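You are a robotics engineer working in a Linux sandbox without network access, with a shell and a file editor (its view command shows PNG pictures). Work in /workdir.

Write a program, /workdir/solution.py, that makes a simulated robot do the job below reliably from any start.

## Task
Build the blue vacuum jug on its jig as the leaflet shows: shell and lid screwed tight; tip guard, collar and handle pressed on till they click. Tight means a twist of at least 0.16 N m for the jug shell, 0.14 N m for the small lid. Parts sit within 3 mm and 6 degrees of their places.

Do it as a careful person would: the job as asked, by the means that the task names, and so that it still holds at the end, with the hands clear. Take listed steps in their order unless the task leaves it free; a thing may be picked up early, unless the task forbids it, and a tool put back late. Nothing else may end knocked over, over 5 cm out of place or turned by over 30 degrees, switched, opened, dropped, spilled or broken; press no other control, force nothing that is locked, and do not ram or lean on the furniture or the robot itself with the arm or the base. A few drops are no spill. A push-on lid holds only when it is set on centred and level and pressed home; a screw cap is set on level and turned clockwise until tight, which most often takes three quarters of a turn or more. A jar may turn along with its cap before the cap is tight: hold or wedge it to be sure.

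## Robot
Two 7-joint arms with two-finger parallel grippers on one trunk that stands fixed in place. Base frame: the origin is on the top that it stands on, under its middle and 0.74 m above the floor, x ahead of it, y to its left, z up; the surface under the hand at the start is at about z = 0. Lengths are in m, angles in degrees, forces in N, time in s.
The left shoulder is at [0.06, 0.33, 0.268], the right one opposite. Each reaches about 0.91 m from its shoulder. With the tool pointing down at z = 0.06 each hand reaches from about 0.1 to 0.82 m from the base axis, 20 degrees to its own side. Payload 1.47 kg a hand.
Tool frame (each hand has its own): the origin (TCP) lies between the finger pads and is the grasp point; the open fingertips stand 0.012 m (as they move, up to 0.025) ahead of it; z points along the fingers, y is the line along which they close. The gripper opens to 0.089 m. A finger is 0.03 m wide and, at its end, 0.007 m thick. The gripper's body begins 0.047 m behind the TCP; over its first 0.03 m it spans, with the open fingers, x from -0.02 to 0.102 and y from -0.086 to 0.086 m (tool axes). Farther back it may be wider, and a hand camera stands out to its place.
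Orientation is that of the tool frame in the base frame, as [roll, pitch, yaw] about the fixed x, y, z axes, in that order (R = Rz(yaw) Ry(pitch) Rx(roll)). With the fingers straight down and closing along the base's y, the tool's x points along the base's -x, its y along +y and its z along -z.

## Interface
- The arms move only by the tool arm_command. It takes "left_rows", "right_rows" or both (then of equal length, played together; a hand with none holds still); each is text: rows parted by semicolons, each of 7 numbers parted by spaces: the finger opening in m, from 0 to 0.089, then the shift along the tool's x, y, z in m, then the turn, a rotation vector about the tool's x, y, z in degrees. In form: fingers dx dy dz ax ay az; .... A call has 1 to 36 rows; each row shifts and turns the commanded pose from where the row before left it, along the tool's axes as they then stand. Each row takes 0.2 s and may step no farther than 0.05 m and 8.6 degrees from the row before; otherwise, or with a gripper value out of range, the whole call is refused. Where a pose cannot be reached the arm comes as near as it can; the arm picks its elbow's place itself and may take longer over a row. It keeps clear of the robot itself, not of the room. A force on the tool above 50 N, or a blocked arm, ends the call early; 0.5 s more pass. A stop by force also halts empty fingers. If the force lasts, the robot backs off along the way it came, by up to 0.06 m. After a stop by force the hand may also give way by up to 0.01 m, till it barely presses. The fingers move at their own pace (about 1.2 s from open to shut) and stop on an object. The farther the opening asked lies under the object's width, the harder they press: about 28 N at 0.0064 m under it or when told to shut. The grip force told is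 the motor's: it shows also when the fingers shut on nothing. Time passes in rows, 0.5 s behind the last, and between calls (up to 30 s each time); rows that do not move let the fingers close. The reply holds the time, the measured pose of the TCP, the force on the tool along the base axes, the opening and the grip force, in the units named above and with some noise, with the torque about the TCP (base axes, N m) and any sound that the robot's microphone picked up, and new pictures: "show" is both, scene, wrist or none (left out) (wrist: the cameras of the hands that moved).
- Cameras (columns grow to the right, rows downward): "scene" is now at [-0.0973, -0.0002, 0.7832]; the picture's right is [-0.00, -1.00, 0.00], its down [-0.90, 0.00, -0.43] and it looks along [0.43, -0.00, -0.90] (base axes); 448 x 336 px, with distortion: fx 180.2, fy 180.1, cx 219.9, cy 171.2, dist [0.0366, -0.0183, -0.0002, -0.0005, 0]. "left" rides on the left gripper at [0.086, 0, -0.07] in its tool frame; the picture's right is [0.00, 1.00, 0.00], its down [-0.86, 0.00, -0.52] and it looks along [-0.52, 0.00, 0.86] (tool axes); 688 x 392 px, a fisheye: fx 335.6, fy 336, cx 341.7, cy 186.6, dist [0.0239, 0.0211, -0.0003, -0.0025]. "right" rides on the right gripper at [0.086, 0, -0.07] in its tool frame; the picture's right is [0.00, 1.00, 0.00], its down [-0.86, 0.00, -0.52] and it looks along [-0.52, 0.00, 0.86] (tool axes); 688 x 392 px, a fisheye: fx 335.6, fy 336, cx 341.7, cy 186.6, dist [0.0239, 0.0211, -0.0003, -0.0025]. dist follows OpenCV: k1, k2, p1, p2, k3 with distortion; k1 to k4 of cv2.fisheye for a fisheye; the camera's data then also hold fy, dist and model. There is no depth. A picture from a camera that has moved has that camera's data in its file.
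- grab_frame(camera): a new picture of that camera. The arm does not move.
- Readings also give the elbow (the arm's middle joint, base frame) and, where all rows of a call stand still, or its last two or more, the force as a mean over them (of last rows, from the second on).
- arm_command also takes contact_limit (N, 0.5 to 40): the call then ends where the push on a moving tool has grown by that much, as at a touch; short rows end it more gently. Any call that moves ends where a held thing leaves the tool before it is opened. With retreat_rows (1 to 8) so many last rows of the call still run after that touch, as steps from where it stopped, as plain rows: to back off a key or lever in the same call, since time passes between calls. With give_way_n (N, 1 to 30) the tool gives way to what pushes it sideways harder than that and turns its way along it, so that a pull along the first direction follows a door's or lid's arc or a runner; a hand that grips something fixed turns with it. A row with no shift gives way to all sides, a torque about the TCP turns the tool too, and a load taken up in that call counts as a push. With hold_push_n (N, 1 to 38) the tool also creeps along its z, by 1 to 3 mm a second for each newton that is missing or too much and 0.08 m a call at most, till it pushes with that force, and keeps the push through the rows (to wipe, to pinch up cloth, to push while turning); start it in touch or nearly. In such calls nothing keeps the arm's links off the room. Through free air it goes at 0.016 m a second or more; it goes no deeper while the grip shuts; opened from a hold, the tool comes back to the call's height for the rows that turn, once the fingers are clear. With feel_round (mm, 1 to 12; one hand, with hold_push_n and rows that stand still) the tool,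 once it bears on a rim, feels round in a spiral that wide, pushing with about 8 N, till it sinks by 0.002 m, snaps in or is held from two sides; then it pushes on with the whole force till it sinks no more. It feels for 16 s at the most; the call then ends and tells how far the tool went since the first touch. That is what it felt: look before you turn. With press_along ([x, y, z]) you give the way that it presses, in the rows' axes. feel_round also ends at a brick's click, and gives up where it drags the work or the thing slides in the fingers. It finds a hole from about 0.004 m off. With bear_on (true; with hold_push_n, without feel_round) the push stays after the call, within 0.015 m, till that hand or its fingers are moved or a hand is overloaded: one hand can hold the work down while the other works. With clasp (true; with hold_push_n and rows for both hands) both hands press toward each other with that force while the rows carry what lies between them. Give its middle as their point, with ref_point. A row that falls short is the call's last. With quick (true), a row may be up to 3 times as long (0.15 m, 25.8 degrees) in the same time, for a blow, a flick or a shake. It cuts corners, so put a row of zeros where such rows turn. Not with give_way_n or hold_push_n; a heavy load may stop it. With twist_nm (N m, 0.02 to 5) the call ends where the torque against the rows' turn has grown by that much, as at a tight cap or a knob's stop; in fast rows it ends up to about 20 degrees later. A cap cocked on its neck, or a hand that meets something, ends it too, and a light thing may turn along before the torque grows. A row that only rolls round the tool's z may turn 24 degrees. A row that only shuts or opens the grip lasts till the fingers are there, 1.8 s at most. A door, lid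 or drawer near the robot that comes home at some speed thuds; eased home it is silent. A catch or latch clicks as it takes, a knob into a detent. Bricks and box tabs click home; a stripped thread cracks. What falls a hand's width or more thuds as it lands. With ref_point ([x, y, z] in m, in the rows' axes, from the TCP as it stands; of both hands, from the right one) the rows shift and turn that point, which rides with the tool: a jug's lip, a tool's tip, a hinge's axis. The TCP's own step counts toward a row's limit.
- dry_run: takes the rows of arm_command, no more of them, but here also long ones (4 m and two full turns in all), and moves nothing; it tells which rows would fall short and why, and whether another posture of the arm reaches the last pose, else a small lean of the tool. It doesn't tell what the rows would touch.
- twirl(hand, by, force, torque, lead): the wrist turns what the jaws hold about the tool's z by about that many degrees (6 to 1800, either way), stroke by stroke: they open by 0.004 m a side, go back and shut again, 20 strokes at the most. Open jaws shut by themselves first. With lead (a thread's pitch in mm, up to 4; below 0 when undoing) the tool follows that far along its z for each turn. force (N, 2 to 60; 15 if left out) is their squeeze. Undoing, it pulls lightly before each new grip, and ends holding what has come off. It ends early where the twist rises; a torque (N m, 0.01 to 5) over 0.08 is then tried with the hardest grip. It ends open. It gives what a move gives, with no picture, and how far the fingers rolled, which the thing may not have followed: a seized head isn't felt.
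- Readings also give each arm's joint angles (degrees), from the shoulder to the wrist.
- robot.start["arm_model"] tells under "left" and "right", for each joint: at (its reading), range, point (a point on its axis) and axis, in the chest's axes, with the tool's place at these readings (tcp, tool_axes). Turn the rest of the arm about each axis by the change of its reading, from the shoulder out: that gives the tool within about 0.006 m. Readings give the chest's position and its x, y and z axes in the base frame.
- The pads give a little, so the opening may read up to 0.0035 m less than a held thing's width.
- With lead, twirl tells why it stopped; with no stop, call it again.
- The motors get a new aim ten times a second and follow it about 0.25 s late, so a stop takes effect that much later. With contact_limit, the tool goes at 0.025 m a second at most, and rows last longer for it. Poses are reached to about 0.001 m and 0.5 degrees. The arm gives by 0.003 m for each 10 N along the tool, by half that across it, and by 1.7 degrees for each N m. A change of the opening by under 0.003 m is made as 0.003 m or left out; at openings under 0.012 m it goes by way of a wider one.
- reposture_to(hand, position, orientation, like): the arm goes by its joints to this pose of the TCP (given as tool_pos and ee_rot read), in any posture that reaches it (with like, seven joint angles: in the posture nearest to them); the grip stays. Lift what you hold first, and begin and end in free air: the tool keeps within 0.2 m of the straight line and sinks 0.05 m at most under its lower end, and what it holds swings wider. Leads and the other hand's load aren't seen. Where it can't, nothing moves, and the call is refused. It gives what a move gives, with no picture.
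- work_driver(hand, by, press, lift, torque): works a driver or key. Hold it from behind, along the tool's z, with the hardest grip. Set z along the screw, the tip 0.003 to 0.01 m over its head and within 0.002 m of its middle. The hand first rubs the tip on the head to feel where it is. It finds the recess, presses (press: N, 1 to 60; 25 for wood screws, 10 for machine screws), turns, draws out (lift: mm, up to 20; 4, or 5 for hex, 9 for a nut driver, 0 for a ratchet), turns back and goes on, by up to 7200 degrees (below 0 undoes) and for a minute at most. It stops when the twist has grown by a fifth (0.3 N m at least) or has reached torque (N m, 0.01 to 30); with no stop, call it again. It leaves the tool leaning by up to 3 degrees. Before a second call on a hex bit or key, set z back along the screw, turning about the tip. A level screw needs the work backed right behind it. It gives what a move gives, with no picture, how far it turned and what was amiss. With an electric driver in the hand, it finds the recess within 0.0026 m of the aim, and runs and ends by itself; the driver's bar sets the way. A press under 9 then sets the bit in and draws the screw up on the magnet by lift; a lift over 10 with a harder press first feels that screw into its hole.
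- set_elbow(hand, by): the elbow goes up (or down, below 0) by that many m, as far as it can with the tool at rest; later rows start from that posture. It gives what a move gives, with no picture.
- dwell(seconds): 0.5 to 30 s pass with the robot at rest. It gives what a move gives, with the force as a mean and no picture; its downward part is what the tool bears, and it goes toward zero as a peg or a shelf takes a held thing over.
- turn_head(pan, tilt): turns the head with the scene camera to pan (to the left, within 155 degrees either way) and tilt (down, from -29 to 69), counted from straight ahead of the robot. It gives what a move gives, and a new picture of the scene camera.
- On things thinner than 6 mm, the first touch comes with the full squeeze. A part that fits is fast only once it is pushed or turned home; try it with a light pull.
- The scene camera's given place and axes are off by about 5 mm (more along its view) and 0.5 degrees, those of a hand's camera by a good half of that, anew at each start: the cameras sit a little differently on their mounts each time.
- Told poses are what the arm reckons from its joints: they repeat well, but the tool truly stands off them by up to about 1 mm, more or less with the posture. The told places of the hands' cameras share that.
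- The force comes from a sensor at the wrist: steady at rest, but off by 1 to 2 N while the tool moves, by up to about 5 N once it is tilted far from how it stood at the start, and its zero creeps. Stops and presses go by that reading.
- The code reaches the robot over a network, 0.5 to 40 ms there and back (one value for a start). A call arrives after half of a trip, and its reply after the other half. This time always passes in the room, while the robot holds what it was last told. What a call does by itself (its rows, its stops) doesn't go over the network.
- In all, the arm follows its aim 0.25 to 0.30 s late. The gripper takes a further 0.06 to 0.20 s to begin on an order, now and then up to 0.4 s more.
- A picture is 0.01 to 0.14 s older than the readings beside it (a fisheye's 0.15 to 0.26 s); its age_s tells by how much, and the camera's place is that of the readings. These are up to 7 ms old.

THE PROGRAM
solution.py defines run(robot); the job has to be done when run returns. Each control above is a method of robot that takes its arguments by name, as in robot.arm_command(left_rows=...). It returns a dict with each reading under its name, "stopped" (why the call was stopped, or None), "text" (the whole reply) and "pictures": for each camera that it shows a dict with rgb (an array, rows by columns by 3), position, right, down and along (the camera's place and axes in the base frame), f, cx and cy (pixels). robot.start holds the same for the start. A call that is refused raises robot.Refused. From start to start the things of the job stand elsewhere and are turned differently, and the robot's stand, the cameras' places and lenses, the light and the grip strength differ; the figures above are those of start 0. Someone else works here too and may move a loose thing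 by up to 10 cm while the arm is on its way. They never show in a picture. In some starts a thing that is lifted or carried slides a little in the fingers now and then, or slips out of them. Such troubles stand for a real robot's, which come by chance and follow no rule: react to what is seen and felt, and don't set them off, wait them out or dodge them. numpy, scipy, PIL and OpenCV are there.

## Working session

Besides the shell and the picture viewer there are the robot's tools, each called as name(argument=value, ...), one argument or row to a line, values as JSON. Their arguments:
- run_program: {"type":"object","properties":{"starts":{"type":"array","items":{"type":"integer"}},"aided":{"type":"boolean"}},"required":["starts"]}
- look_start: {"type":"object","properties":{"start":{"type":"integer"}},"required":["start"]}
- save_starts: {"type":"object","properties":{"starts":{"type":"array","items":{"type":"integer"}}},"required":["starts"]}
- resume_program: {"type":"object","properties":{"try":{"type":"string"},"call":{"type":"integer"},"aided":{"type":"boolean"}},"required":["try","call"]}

Start 0 reads:
t: 0.0
left_tool_pos: [0.4611, 0.0408, 0.2423]
left_ee_rot: [-180.0, 0.0, -179.9]
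left_force: [0.0, 0.0, 0.0]
left_moment: [0.0, 0.0, 0.0]
left_grip_width: 0.0889
left_gripper_force: 0.1
left_joint angles: [22.9, 4.3, 13.2, 109.6, -1.0, 66.2, -143.4]
left_elbow: [0.1221, 0.2913, 0.5559]
right_tool_pos: [0.4034, -0.5186, 0.3357]
right_ee_rot: [-180.0, 0.0, -179.9]
right_force: [0.0, 0.0, 0.0]
right_moment: [0.0, 0.0, 0.0]
right_grip_width: 0.0889
right_gripper_force: 0.1
right_joint angles: [-65.3, -20.1, 30.2, 116.4, 10.1, 81.3, 141.8]
right_elbow: [0.06, -0.266, 0.559]
chest position: [-0.0001, -0.0, 0.268]
chest axes: [[1.0, 0.0, 0.0], [0.0, 1.0, 0.0], [0.0, 0.0, 1.0]]
head pan, tilt: [-0.2, 64.6]
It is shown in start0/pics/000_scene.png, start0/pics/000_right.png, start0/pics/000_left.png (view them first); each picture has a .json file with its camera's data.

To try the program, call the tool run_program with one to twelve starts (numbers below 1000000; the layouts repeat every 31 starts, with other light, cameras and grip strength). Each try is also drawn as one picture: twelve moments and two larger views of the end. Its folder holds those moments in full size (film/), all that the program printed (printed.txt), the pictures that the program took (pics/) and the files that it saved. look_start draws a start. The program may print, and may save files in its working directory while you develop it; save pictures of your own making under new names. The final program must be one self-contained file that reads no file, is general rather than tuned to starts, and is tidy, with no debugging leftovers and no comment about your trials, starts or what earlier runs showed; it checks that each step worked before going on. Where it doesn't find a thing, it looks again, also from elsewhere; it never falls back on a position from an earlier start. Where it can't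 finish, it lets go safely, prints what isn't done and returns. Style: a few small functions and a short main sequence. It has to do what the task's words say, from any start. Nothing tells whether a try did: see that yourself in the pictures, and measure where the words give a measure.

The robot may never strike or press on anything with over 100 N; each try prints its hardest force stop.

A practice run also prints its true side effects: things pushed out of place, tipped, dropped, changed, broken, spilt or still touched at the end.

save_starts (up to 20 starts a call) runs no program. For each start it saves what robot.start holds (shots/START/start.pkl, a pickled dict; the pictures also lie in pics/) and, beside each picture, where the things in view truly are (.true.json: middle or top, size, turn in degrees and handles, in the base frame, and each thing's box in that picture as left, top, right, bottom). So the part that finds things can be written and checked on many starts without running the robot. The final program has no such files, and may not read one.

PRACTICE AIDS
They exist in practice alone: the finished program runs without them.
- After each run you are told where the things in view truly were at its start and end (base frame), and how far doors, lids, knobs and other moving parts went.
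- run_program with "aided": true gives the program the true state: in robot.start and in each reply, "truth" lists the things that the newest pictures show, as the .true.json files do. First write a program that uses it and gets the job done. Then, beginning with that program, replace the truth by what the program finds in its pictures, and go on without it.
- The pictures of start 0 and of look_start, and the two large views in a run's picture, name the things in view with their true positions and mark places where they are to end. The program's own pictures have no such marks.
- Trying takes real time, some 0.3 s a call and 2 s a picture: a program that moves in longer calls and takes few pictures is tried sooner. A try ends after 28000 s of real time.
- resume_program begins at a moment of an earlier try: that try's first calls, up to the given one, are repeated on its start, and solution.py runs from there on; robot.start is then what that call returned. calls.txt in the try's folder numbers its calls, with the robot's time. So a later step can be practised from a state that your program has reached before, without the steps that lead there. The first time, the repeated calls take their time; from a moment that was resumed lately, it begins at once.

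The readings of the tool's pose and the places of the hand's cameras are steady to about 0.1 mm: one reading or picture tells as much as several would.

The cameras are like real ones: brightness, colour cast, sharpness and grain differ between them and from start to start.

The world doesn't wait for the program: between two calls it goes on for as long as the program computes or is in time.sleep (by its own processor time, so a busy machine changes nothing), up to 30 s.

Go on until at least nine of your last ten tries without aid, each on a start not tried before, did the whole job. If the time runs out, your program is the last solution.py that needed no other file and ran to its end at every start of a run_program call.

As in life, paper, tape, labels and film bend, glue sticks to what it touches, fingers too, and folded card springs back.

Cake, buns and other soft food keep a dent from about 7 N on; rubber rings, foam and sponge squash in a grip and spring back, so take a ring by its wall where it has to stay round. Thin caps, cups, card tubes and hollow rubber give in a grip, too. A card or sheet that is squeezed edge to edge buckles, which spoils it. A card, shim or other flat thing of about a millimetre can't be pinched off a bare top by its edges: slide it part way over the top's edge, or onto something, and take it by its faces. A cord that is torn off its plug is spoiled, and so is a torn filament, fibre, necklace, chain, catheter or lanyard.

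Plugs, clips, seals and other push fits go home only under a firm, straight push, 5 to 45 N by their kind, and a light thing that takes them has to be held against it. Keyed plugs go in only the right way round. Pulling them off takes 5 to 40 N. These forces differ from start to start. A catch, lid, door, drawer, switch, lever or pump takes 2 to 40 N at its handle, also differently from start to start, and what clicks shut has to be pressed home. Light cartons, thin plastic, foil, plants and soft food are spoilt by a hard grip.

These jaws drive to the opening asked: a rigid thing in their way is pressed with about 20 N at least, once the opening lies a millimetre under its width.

```bash
cd /workdir; ls -laR . | head -60; cat start0/pics/*.json; nproc; free -g; python3 -V; pip list 2>/dev/null
```

```text
.:
total 16
drwxr-xr-x  4 agent agent 4096 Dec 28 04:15 .
drwxr-xr-x 22 root  root  4096 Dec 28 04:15 ..
drwxr-xr-x  2 agent agent 4096 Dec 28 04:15 pics
drwxr-xr-x  3 agent agent 4096 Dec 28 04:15 start0

./pics:
total 8
drwxr-xr-x 2 agent agent 4096 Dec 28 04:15 .
drwxr-xr-x 4 agent agent 4096 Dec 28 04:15 ..

./start0:
total 12
drwxr-xr-x 3 agent agent 4096 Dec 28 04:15 .
drwxr-xr-x 4 agent agent 4096 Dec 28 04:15 ..
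drwxr-xr-x 2 agent agent 4096 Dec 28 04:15 pics

./start0/pics:
total 1028
drwxr-xr-x 2 agent agent   4096 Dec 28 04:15 .
drwxr-xr-x 3 agent agent   4096 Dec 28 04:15 ..
-rw-r--r-- 1 agent agent    273 Jan  1  1970 000_left.json
-rw-r--r-- 1 agent agent 389367 Jan  1  1970 000_left.png
-rw-r--r-- 1 agent agent    271 Jan  1  1970 000_right.json
-rw-r--r-- 1 agent agent 397677 Jan  1  1970 000_right.png
-rw-r--r-- 1 agent agent    278 Jan  1  1970 000_scene.json
-rw-r--r-- 1 agent agent 233617 Jan  1  1970 000_scene.png
{"position": [0.3751, 0.0411, 0.3125], "right": [-0.0011, 1.0, -0.0003], "down": [0.8567, 0.0011, 0.5159], "along": [0.5159, 0.0003, -0.8567], "f": 335.6, "cx": 341.7, "cy": 186.6, "fy": 336.0, "dist": [0.0239, 0.0211, -0.0003, -0.0025], "model": "fisheye", "age_s": 0.237}{"position": [0.3167, -0.5183, 0.4046], "right": [-0.0015, 1.0, 0.001], "down": [0.8563, 0.0007, 0.5166], "along": [0.5166, 0.0016, -0.8563], "f": 335.6, "cx": 341.7, "cy": 186.6, "fy": 336.0, "dist": [0.0239, 0.0211, -0.0003, -0.0025], "model": "fisheye", "age_s": 0.22}{"position": [-0.0973, -0.0002, 0.7832], "right": [-0.0036, -1.0, 0.0], "down": [-0.9031, 0.0033, -0.4295], "along": [0.4295, -0.0016, -0.9031], "f": 180.2, "cx": 219.9, "cy": 171.2, "fy": 180.1, "dist": [0.0366, -0.0183, -0.0002, -0.0005, 0], "model": "radial", "age_s": 0.031}2
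               total        used        free      shared  buff/cache   available
Mem:               3           0           3           0           0           3
Swap:              0           0           0
Python 3.13.15
```

View /workdir/start0/pics/000_scene.png

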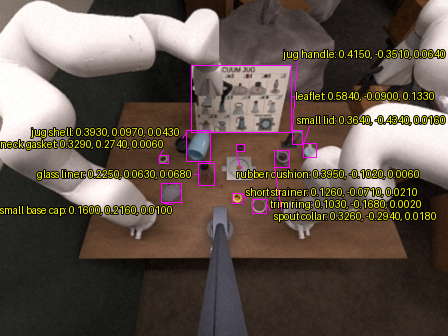

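View /workdir/start0/pics/000_left.png

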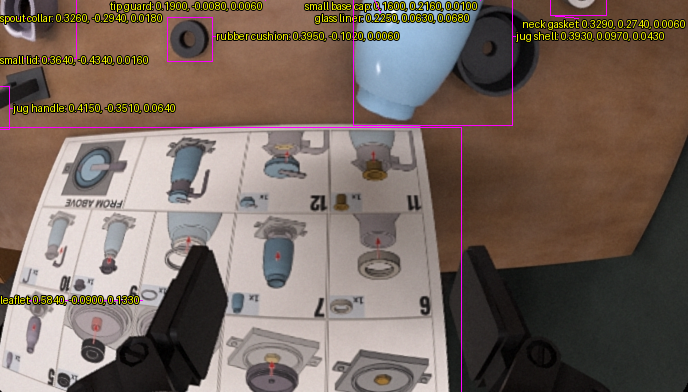

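View /workdir/start0/pics/000_right.png

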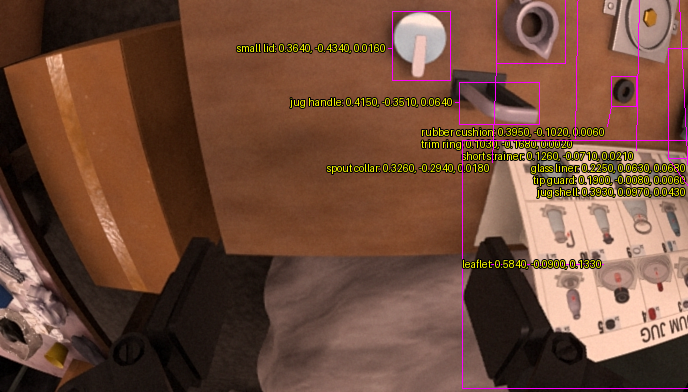

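save_starts(
  starts=[0,1,2,3,4,5,6,7,8,9,10,11,12,13,14,15],
)

```text
shots/0: start.pkl, pics/000_scene.true.json, pics/000_right.true.json, pics/000_left.true.json
shots/1: start.pkl, pics/000_scene.true.json, pics/000_right.true.json, pics/000_left.true.json
shots/2: start.pkl, pics/000_scene.true.json, pics/000_right.true.json, pics/000_left.true.json
shots/3: start.pkl, pics/000_scene.true.json, pics/000_right.true.json, pics/000_left.true.json
shots/4: start.pkl, pics/000_scene.true.json, pics/000_right.true.json, pics/000_left.true.json
shots/5: start.pkl, pics/000_scene.true.json, pics/000_right.true.json, pics/000_left.true.json
shots/6: start.pkl, pics/000_scene.true.json, pics/000_right.true.json, pics/000_left.true.json
shots/7: start.pkl, pics/000_scene.true.json, pics/000_right.true.json, pics/000_left.true.json
shots/8: start.pkl, pics/000_scene.true.json, pics/000_right.true.json, pics/000_left.true.json
shots/9: start.pkl, pics/000_scene.true.json, pics/000_right.true.json, pics/000_left.true.json
shots/10: start.pkl, pics/000_scene.true.json, pics/000_right.true.json, pics/000_left.true.json
shots/11: start.pkl, pics/000_scene.true.json, pics/000_right.true.json, pics/000_left.true.json
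shots/12: start.pkl, pics/000_scene.true.json, pics/000_right.true.json, pics/000_left.true.json
shots/13: start.pkl, pics/000_scene.true.json, pics/000_right.true.json, pics/000_left.true.json
shots/14: start.pkl, pics/000_scene.true.json, pics/000_right.true.json, pics/000_left.true.json
shots/15: start.pkl, pics/000_scene.true.json, pics/000_right.true.json, pics/000_left.true.json
```

look_start(
  start=1,
)

```text
t: 0.0
left_tool_pos: [0.4662, 0.4499, 0.3181]
left_ee_rot: [-180.0, 0.0, 180.0]
left_force: [0.0, 0.0, 0.0]
left_moment: [0.0, 0.0, 0.0]
left_grip_width: 0.0889
left_gripper_force: 0.1
left_joint angles: [-56.9, -13.7, 35.9, 113.6, 8.2, 77.7, 156.4]
left_elbow: [0.0701, 0.29, 0.5631]
right_tool_pos: [0.4613, -0.0296, 0.3295]
right_ee_rot: [-179.9, 0.0, -179.8]
right_force: [0.0, 0.0, 0.0]
right_moment: [0.0, 0.0, 0.0]
right_grip_width: 0.0889
right_gripper_force: 0.0
right_joint angles: [24.6, 4.5, 12.9, 95.1, -1.1, 80.6, -142.6]
right_elbow: [0.1221, -0.2889, 0.5561]
chest position: [-0.0001, -0.0002, 0.268]
chest axes: [[1.0, -0.0002, 0.0], [0.0002, 1.0, 0.0], [0.0, 0.0, 1.0]]
head pan, tilt: [4.9, 63.2]
pictures: runs/002_start1/pics/000_scene.png, runs/002_start1/pics/000_right.png, runs/002_start1/pics/000_left.png
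```

```bash
cd /workdir; ls shots/0 shots/0/pics; cat shots/0/pics/000_scene.true.json; echo; python3 -c "
import pickle
s=pickle.load(open('shots/0/start.pkl','rb'))
for k,v in s.items():
    if k=='pictures':
        for c,p in v.items(): print(c,{a:(b if a!='rgb' else b.shape) for a,b in p.items()})
    else: print(k,repr(v))
"; python3 -c "import numpy,scipy,cv2,PIL;print(numpy.__version__,scipy.__version__,cv2.__version__,PIL.__version__)"; python3 -c "import matplotlib" ; python3 -c "import torch"; python3 -c "import sklearn"; which gcc g++ cc
```

```text
shots/0:
pics
start.pkl

shots/0/pics:
000_left.json
000_left.png
000_left.true.json
000_right.json
000_right.png
000_right.true.json
000_scene.json
000_scene.png
000_scene.true.json
{"time_s": 0.0, "things": [{"name": "small base cap", "centre": [0.16, 0.216, 0.01], "size": [0.087, 0.087, 0.02], "yaw": -117.0, "tilt": 0, "foot_top_z": [0.0, 0.02], "box": [161, 183, 181, 202]}, {"name": "rubber cushion", "centre": [0.395, -0.102, 0.006], "size": [0.036, 0.036, 0.012], "yaw": -141.0, "tilt": 0, "foot_top_z": [0.0, 0.012], "box": [236, 144, 244, 151]}, {"name": "glass liner", "centre": [0.225, 0.063, 0.068], "size": [0.07, 0.07, 0.136], "yaw": -109.0, "tilt": 0, "foot_top_z": [0.0, 0.136], "box": [198, 163, 214, 185]}, {"name": "neck gasket", "centre": [0.329, 0.274, 0.006], "size": [0.044, 0.044, 0.011], "yaw": 102.0, "tilt": 0, "foot_top_z": [0.0, 0.011], "box": [159, 155, 168, 163]}, {"name": "trim ring", "centre": [0.103, -0.168, 0.002], "size": [0.061, 0.061, 0.005], "yaw": -49.0, "tilt": 0, "foot_top_z": [0.0, 0.005], "box": [252, 199, 266, 213]}, {"name": "short strainer", "centre": [0.126, -0.071, 0.021], "size": [0.042, 0.042, 0.042], "yaw": 15.0, "tilt": 0, "foot_top_z": [0.0, 0.042], "box": [232, 193, 242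, 203]}, {"name": "tip guard", "centre": [0.19, -0.008, 0.006], "size": [0.015, 0.015, 0.011], "yaw": -40.0, "tilt": 0, "foot_top_z": [0.0, 0.011]}, {"name": "jug shell", "centre": [0.393, 0.097, 0.043], "size": [0.088, 0.088, 0.136], "yaw": 67.0, "tilt": 94, "foot_top_z": [-0.022, 0.107], "box": [186, 130, 210, 161]}, {"name": "spout collar", "centre": [0.326, -0.294, 0.018], "size": [0.086, 0.06, 0.035], "yaw": 28.0, "tilt": 0, "foot_top_z": [0.0, 0.035], "box": [274, 150, 289, 167]}, {"name": "jug handle", "centre": [0.415, -0.351, 0.064], "size": [0.054, 0.015, 0.099], "yaw": 90.0, "tilt": 0, "foot_top_z": [0.015, 0.114], "box": [292, 130, 302, 144]}, {"name": "small lid", "centre": [0.364, -0.434, 0.016], "size": [0.073, 0.059, 0.032], "yaw": 177.0, "tilt": 0, "foot_top_z": [0.0, 0.032], "box": [303, 143, 316, 157]}, {"name": "leaflet", "centre": [0.584, -0.09, 0.133], "size": [0.42, 0.193, 0.265], "yaw": -90.0, "tilt": 0, "foot_top_z": [0.0, 0.265], "box": [191, 65, 291, 132]}]}
stopped None
text 't: 0.0\nleft_tool_pos: [0.4611, 0.0408, 0.2423]\nleft_ee_rot: [-180.0, 0.0, -179.9]\nleft_force: [0.0, 0.0, 0.0]\nleft_moment: [0.0, 0.0, 0.0]\nleft_grip_width: 0.0889\nleft_gripper_force: 0.1\nleft_joint angles: [22.9, 4.3, 13.2, 109.6, -1.0, 66.2, -143.4]\nleft_elbow: [0.1221, 0.2913, 0.5559]\nright_tool_pos: [0.4034, -0.5186, 0.3357]\nright_ee_rot: [-180.0, 0.0, -179.9]\nright_force: [0.0, 0.0, 0.0]\nright_moment: [0.0, 0.0, 0.0]\nright_grip_width: 0.0889\nright_gripper_force: 0.1\nright_joint angles: [-65.3, -20.1, 30.2, 116.4, 10.1, 81.3, 141.8]\nright_elbow: [0.06, -0.266, 0.559]\nchest position: [-0.0001, -0.0, 0.268]\nchest axes: [[1.0, 0.0, 0.0], [0.0, 1.0, 0.0], [0.0, 0.0, 1.0]]\nhead pan, tilt: [-0.2, 64.6]'
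t 0.0
left_tool_pos [0.4611, 0.0408, 0.2423]
left_ee_rot [-180.0, 0.0, -179.9]
left_force [0.0, 0.0, 0.0]
left_moment [0.0, 0.0, 0.0]
left_grip_width 0.0889
left_gripper_force 0.1
left_joint angles [22.9, 4.3, 13.2, 109.6, -1.0, 66.2, -143.4]
left_elbow [0.1221, 0.2913, 0.5559]
right_tool_pos [0.4034, -0.5186, 0.3357]
right_ee_rot [-180.0, 0.0, -179.9]
right_force [0.0, 0.0, 0.0]
right_moment [0.0, 0.0, 0.0]
right_grip_width 0.0889
right_gripper_force 0.1
right_joint angles [-65.3, -20.1, 30.2, 116.4, 10.1, 81.3, 141.8]
right_elbow [0.06, -0.266, 0.559]
chest position [-0.0001, -0.0, 0.268]
chest axes [[1.0, 0.0, 0.0], [0.0, 1.0, 0.0], [0.0, 0.0, 1.0]]
head pan, tilt [-0.2, 64.6]
scene {'position': array([-9.730e-02, -2.000e-04,  7.832e-01]), 'right': array([-0.0036, -1.    ,  0.    ]), 'down': array([-0.9031,  0.0033, -0.4295]), 'along': array([ 0.4295, -0.0016, -0.9031]), 'f': 180.2, 'cx': 219.9, 'cy': 171.2, 'fy': 180.1, 'dist': array([ 0.0366, -0.0183, -0.0002, -0.0005,  0.    ]), 'model': 'radial', 'age_s': 0.031, 'rgb': (336, 448, 3)}
right {'position': array([ 0.3167, -0.5183,  0.4046]), 'right': array([-0.0015,  1.    ,  0.001 ]), 'down': array([8.563e-01, 7.000e-04, 5.166e-01]), 'along': array([ 0.5166,  0.0016, -0.8563]), 'f': 335.6, 'cx': 341.7, 'cy': 186.6, 'fy': 336.0, 'dist': array([ 0.0239,  0.0211, -0.0003, -0.0025]), 'model': 'fisheye', 'age_s': 0.22, 'rgb': (392, 688, 3)}
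left {'position': array([0.3751, 0.0411, 0.3125]), 'right': array([-1.1e-03,  1.0e+00, -3.0e-04]), 'down': array([0.8567, 0.0011, 0.5159]), 'along': array([ 5.159e-01,  3.000e-04, -8.567e-01]), 'f': 335.6, 'cx': 341.7, 'cy': 186.6, 'fy': 336.0, 'dist': array([ 0.0239,  0.0211, -0.0003, -0.0025]), 'model': 'fisheye', 'age_s': 0.237, 'rgb': (392, 688, 3)}
arm_model {'left': {'at': [22.95, 4.29, 13.25, 109.62, -1.04, 66.19, -143.36], 'range': [[-175.0, 175.0], [-116.0, 118.0], [-175.0, 175.0], [-3.0, 181.0], [-175.0, 175.0], [-95.0, 178.0], [-175.0, 175.0]], 'point': [[0.06, 0.33, 0.0], [0.06, 0.33, 0.0], [0.0802, 0.3215, 0.2922], [0.1224, 0.2905, 0.2884], [0.4, 0.0862, 0.2211], [0.4, 0.0862, 0.2211], [0.461, 0.0409, 0.1241]], 'axis': [[0.0, 0.0, -1.0], [0.3899, 0.9208, 0.0], [-0.0689, 0.0292, -0.9972], [0.5899, 0.8073, -0.0171], [-0.7347, 0.5455, 0.4034], [0.596, 0.803, -0.0005], [0.0, 0.0006, 1.0]], 'slides': [False, False, False, False, False, False, False], 'tcp': [0.461, 0.0408, -0.0257], 'tool_axes': [[-1.0, -0.001, 0.0], [-0.001, 1.0, -0.0006], [0.0, -0.0006, -1.0]]}, 'right': {'at': [-65.27, -20.11, 30.23, 116.37, 10.14, 81.31, 141.81], 'range': [[-175.0, 175.0], [-116.0, 118.0], [-175.0, 175.0], [-3.0, 181.0], [-175.0, 175.0], [-95.0, 178.0], [-175.0, 175.0]], 'point': [[0.06, -0.33, 0.0], [0.06, -0.33, 0.0], [0.0179, -0.2385, 0.2752], [0.0597, -0.2661, 0.2908], [0.3435, -0.4716, 0.3145], [0.3435, -0.4716, 0.3145], [0.4033, -0.5184, 0.2175]], 'axis': [[0.0, 0.0, 1.0], [0.9083, 0.4183, 0.0], [-0.1438, 0.3123, 0.939], [0.587, 0.7908, -0.1731], [0.7777, -0.6103, -0.1508], [0.6175, 0.7866, 0.0009], [0.0007, 0.0006, -1.0]], 'slides': [False, False, False, False, False, False, False], 'tcp': [0.4034, -0.5184, 0.0677], 'tool_axes': [[-1.0, -0.0011, -0.0007], [-0.0011, 1.0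, 0.0006], [0.0007, 0.0006, -1.0]]}}
2.3.5 1.16.1 4.12.0 12.3.0Traceback (most recent call last):
  File "<string>", line 1, in <module>
    import matplotlib
ModuleNotFoundError: No module named 'matplotlib'
Traceback (most recent call last):
  File "<string>", line 1, in <module>
    import torch
ModuleNotFoundError: No module named 'torch'
Traceback (most recent call last):
  File "<string>", line 1, in <module>
    import sklearn
ModuleNotFoundError: No module named 'sklearn'
which: no gcc in (/usr/local/sbin:/usr/local/bin:/usr/sbin:/usr/bin:/sbin:/bin)
which: no g++ in (/usr/local/sbin:/usr/local/bin:/usr/sbin:/usr/bin:/sbin:/bin)
which: no cc in (/usr/local/sbin:/usr/local/bin:/usr/sbin:/usr/bin:/sbin:/bin)
```

View /workdir/runs/002_start1/pics/000_scene.png

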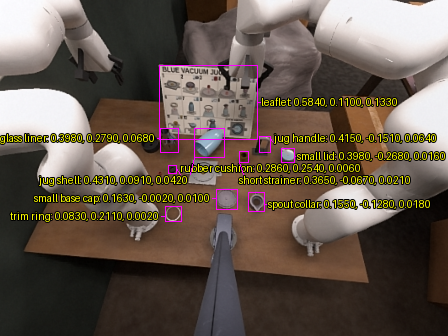

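View /workdir/runs/002_start1/pics/000_right.png

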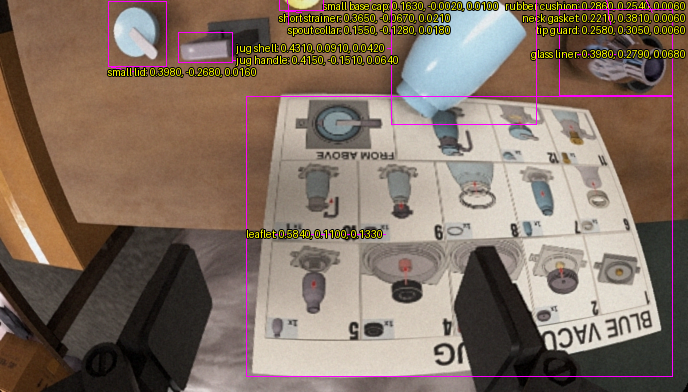

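save_starts(
  starts=[16,17,18,19,20,21,22,23,24,25,26,27,28,29,30,31],
)

```text
shots/16: start.pkl, pics/000_scene.true.json, pics/000_right.true.json, pics/000_left.true.json
shots/17: start.pkl, pics/000_scene.true.json, pics/000_right.true.json, pics/000_left.true.json
shots/18: start.pkl, pics/000_scene.true.json, pics/000_right.true.json, pics/000_left.true.json
shots/19: start.pkl, pics/000_scene.true.json, pics/000_right.true.json, pics/000_left.true.json
shots/20: start.pkl, pics/000_scene.true.json, pics/000_right.true.json, pics/000_left.true.json
shots/21: start.pkl, pics/000_scene.true.json, pics/000_right.true.json, pics/000_left.true.json
shots/22: start.pkl, pics/000_scene.true.json, pics/000_right.true.json, pics/000_left.true.json
shots/23: start.pkl, pics/000_scene.true.json, pics/000_right.true.json, pics/000_left.true.json
shots/24: start.pkl, pics/000_scene.true.json, pics/000_right.true.json, pics/000_left.true.json
shots/25: start.pkl, pics/000_scene.true.json, pics/000_right.true.json, pics/000_left.true.json
shots/26: start.pkl, pics/000_scene.true.json, pics/000_right.true.json, pics/000_left.true.json
shots/27: start.pkl, pics/000_scene.true.json, pics/000_right.true.json, pics/000_left.true.json
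shots/28: start.pkl, pics/000_scene.true.json, pics/000_right.true.json, pics/000_left.true.json
shots/29: start.pkl, pics/000_scene.true.json, pics/000_right.true.json, pics/000_left.true.json
shots/30: start.pkl, pics/000_scene.true.json, pics/000_right.true.json, pics/000_left.true.json
shots/31: start.pkl, pics/000_scene.true.json, pics/000_right.true.json, pics/000_left.true.json
```

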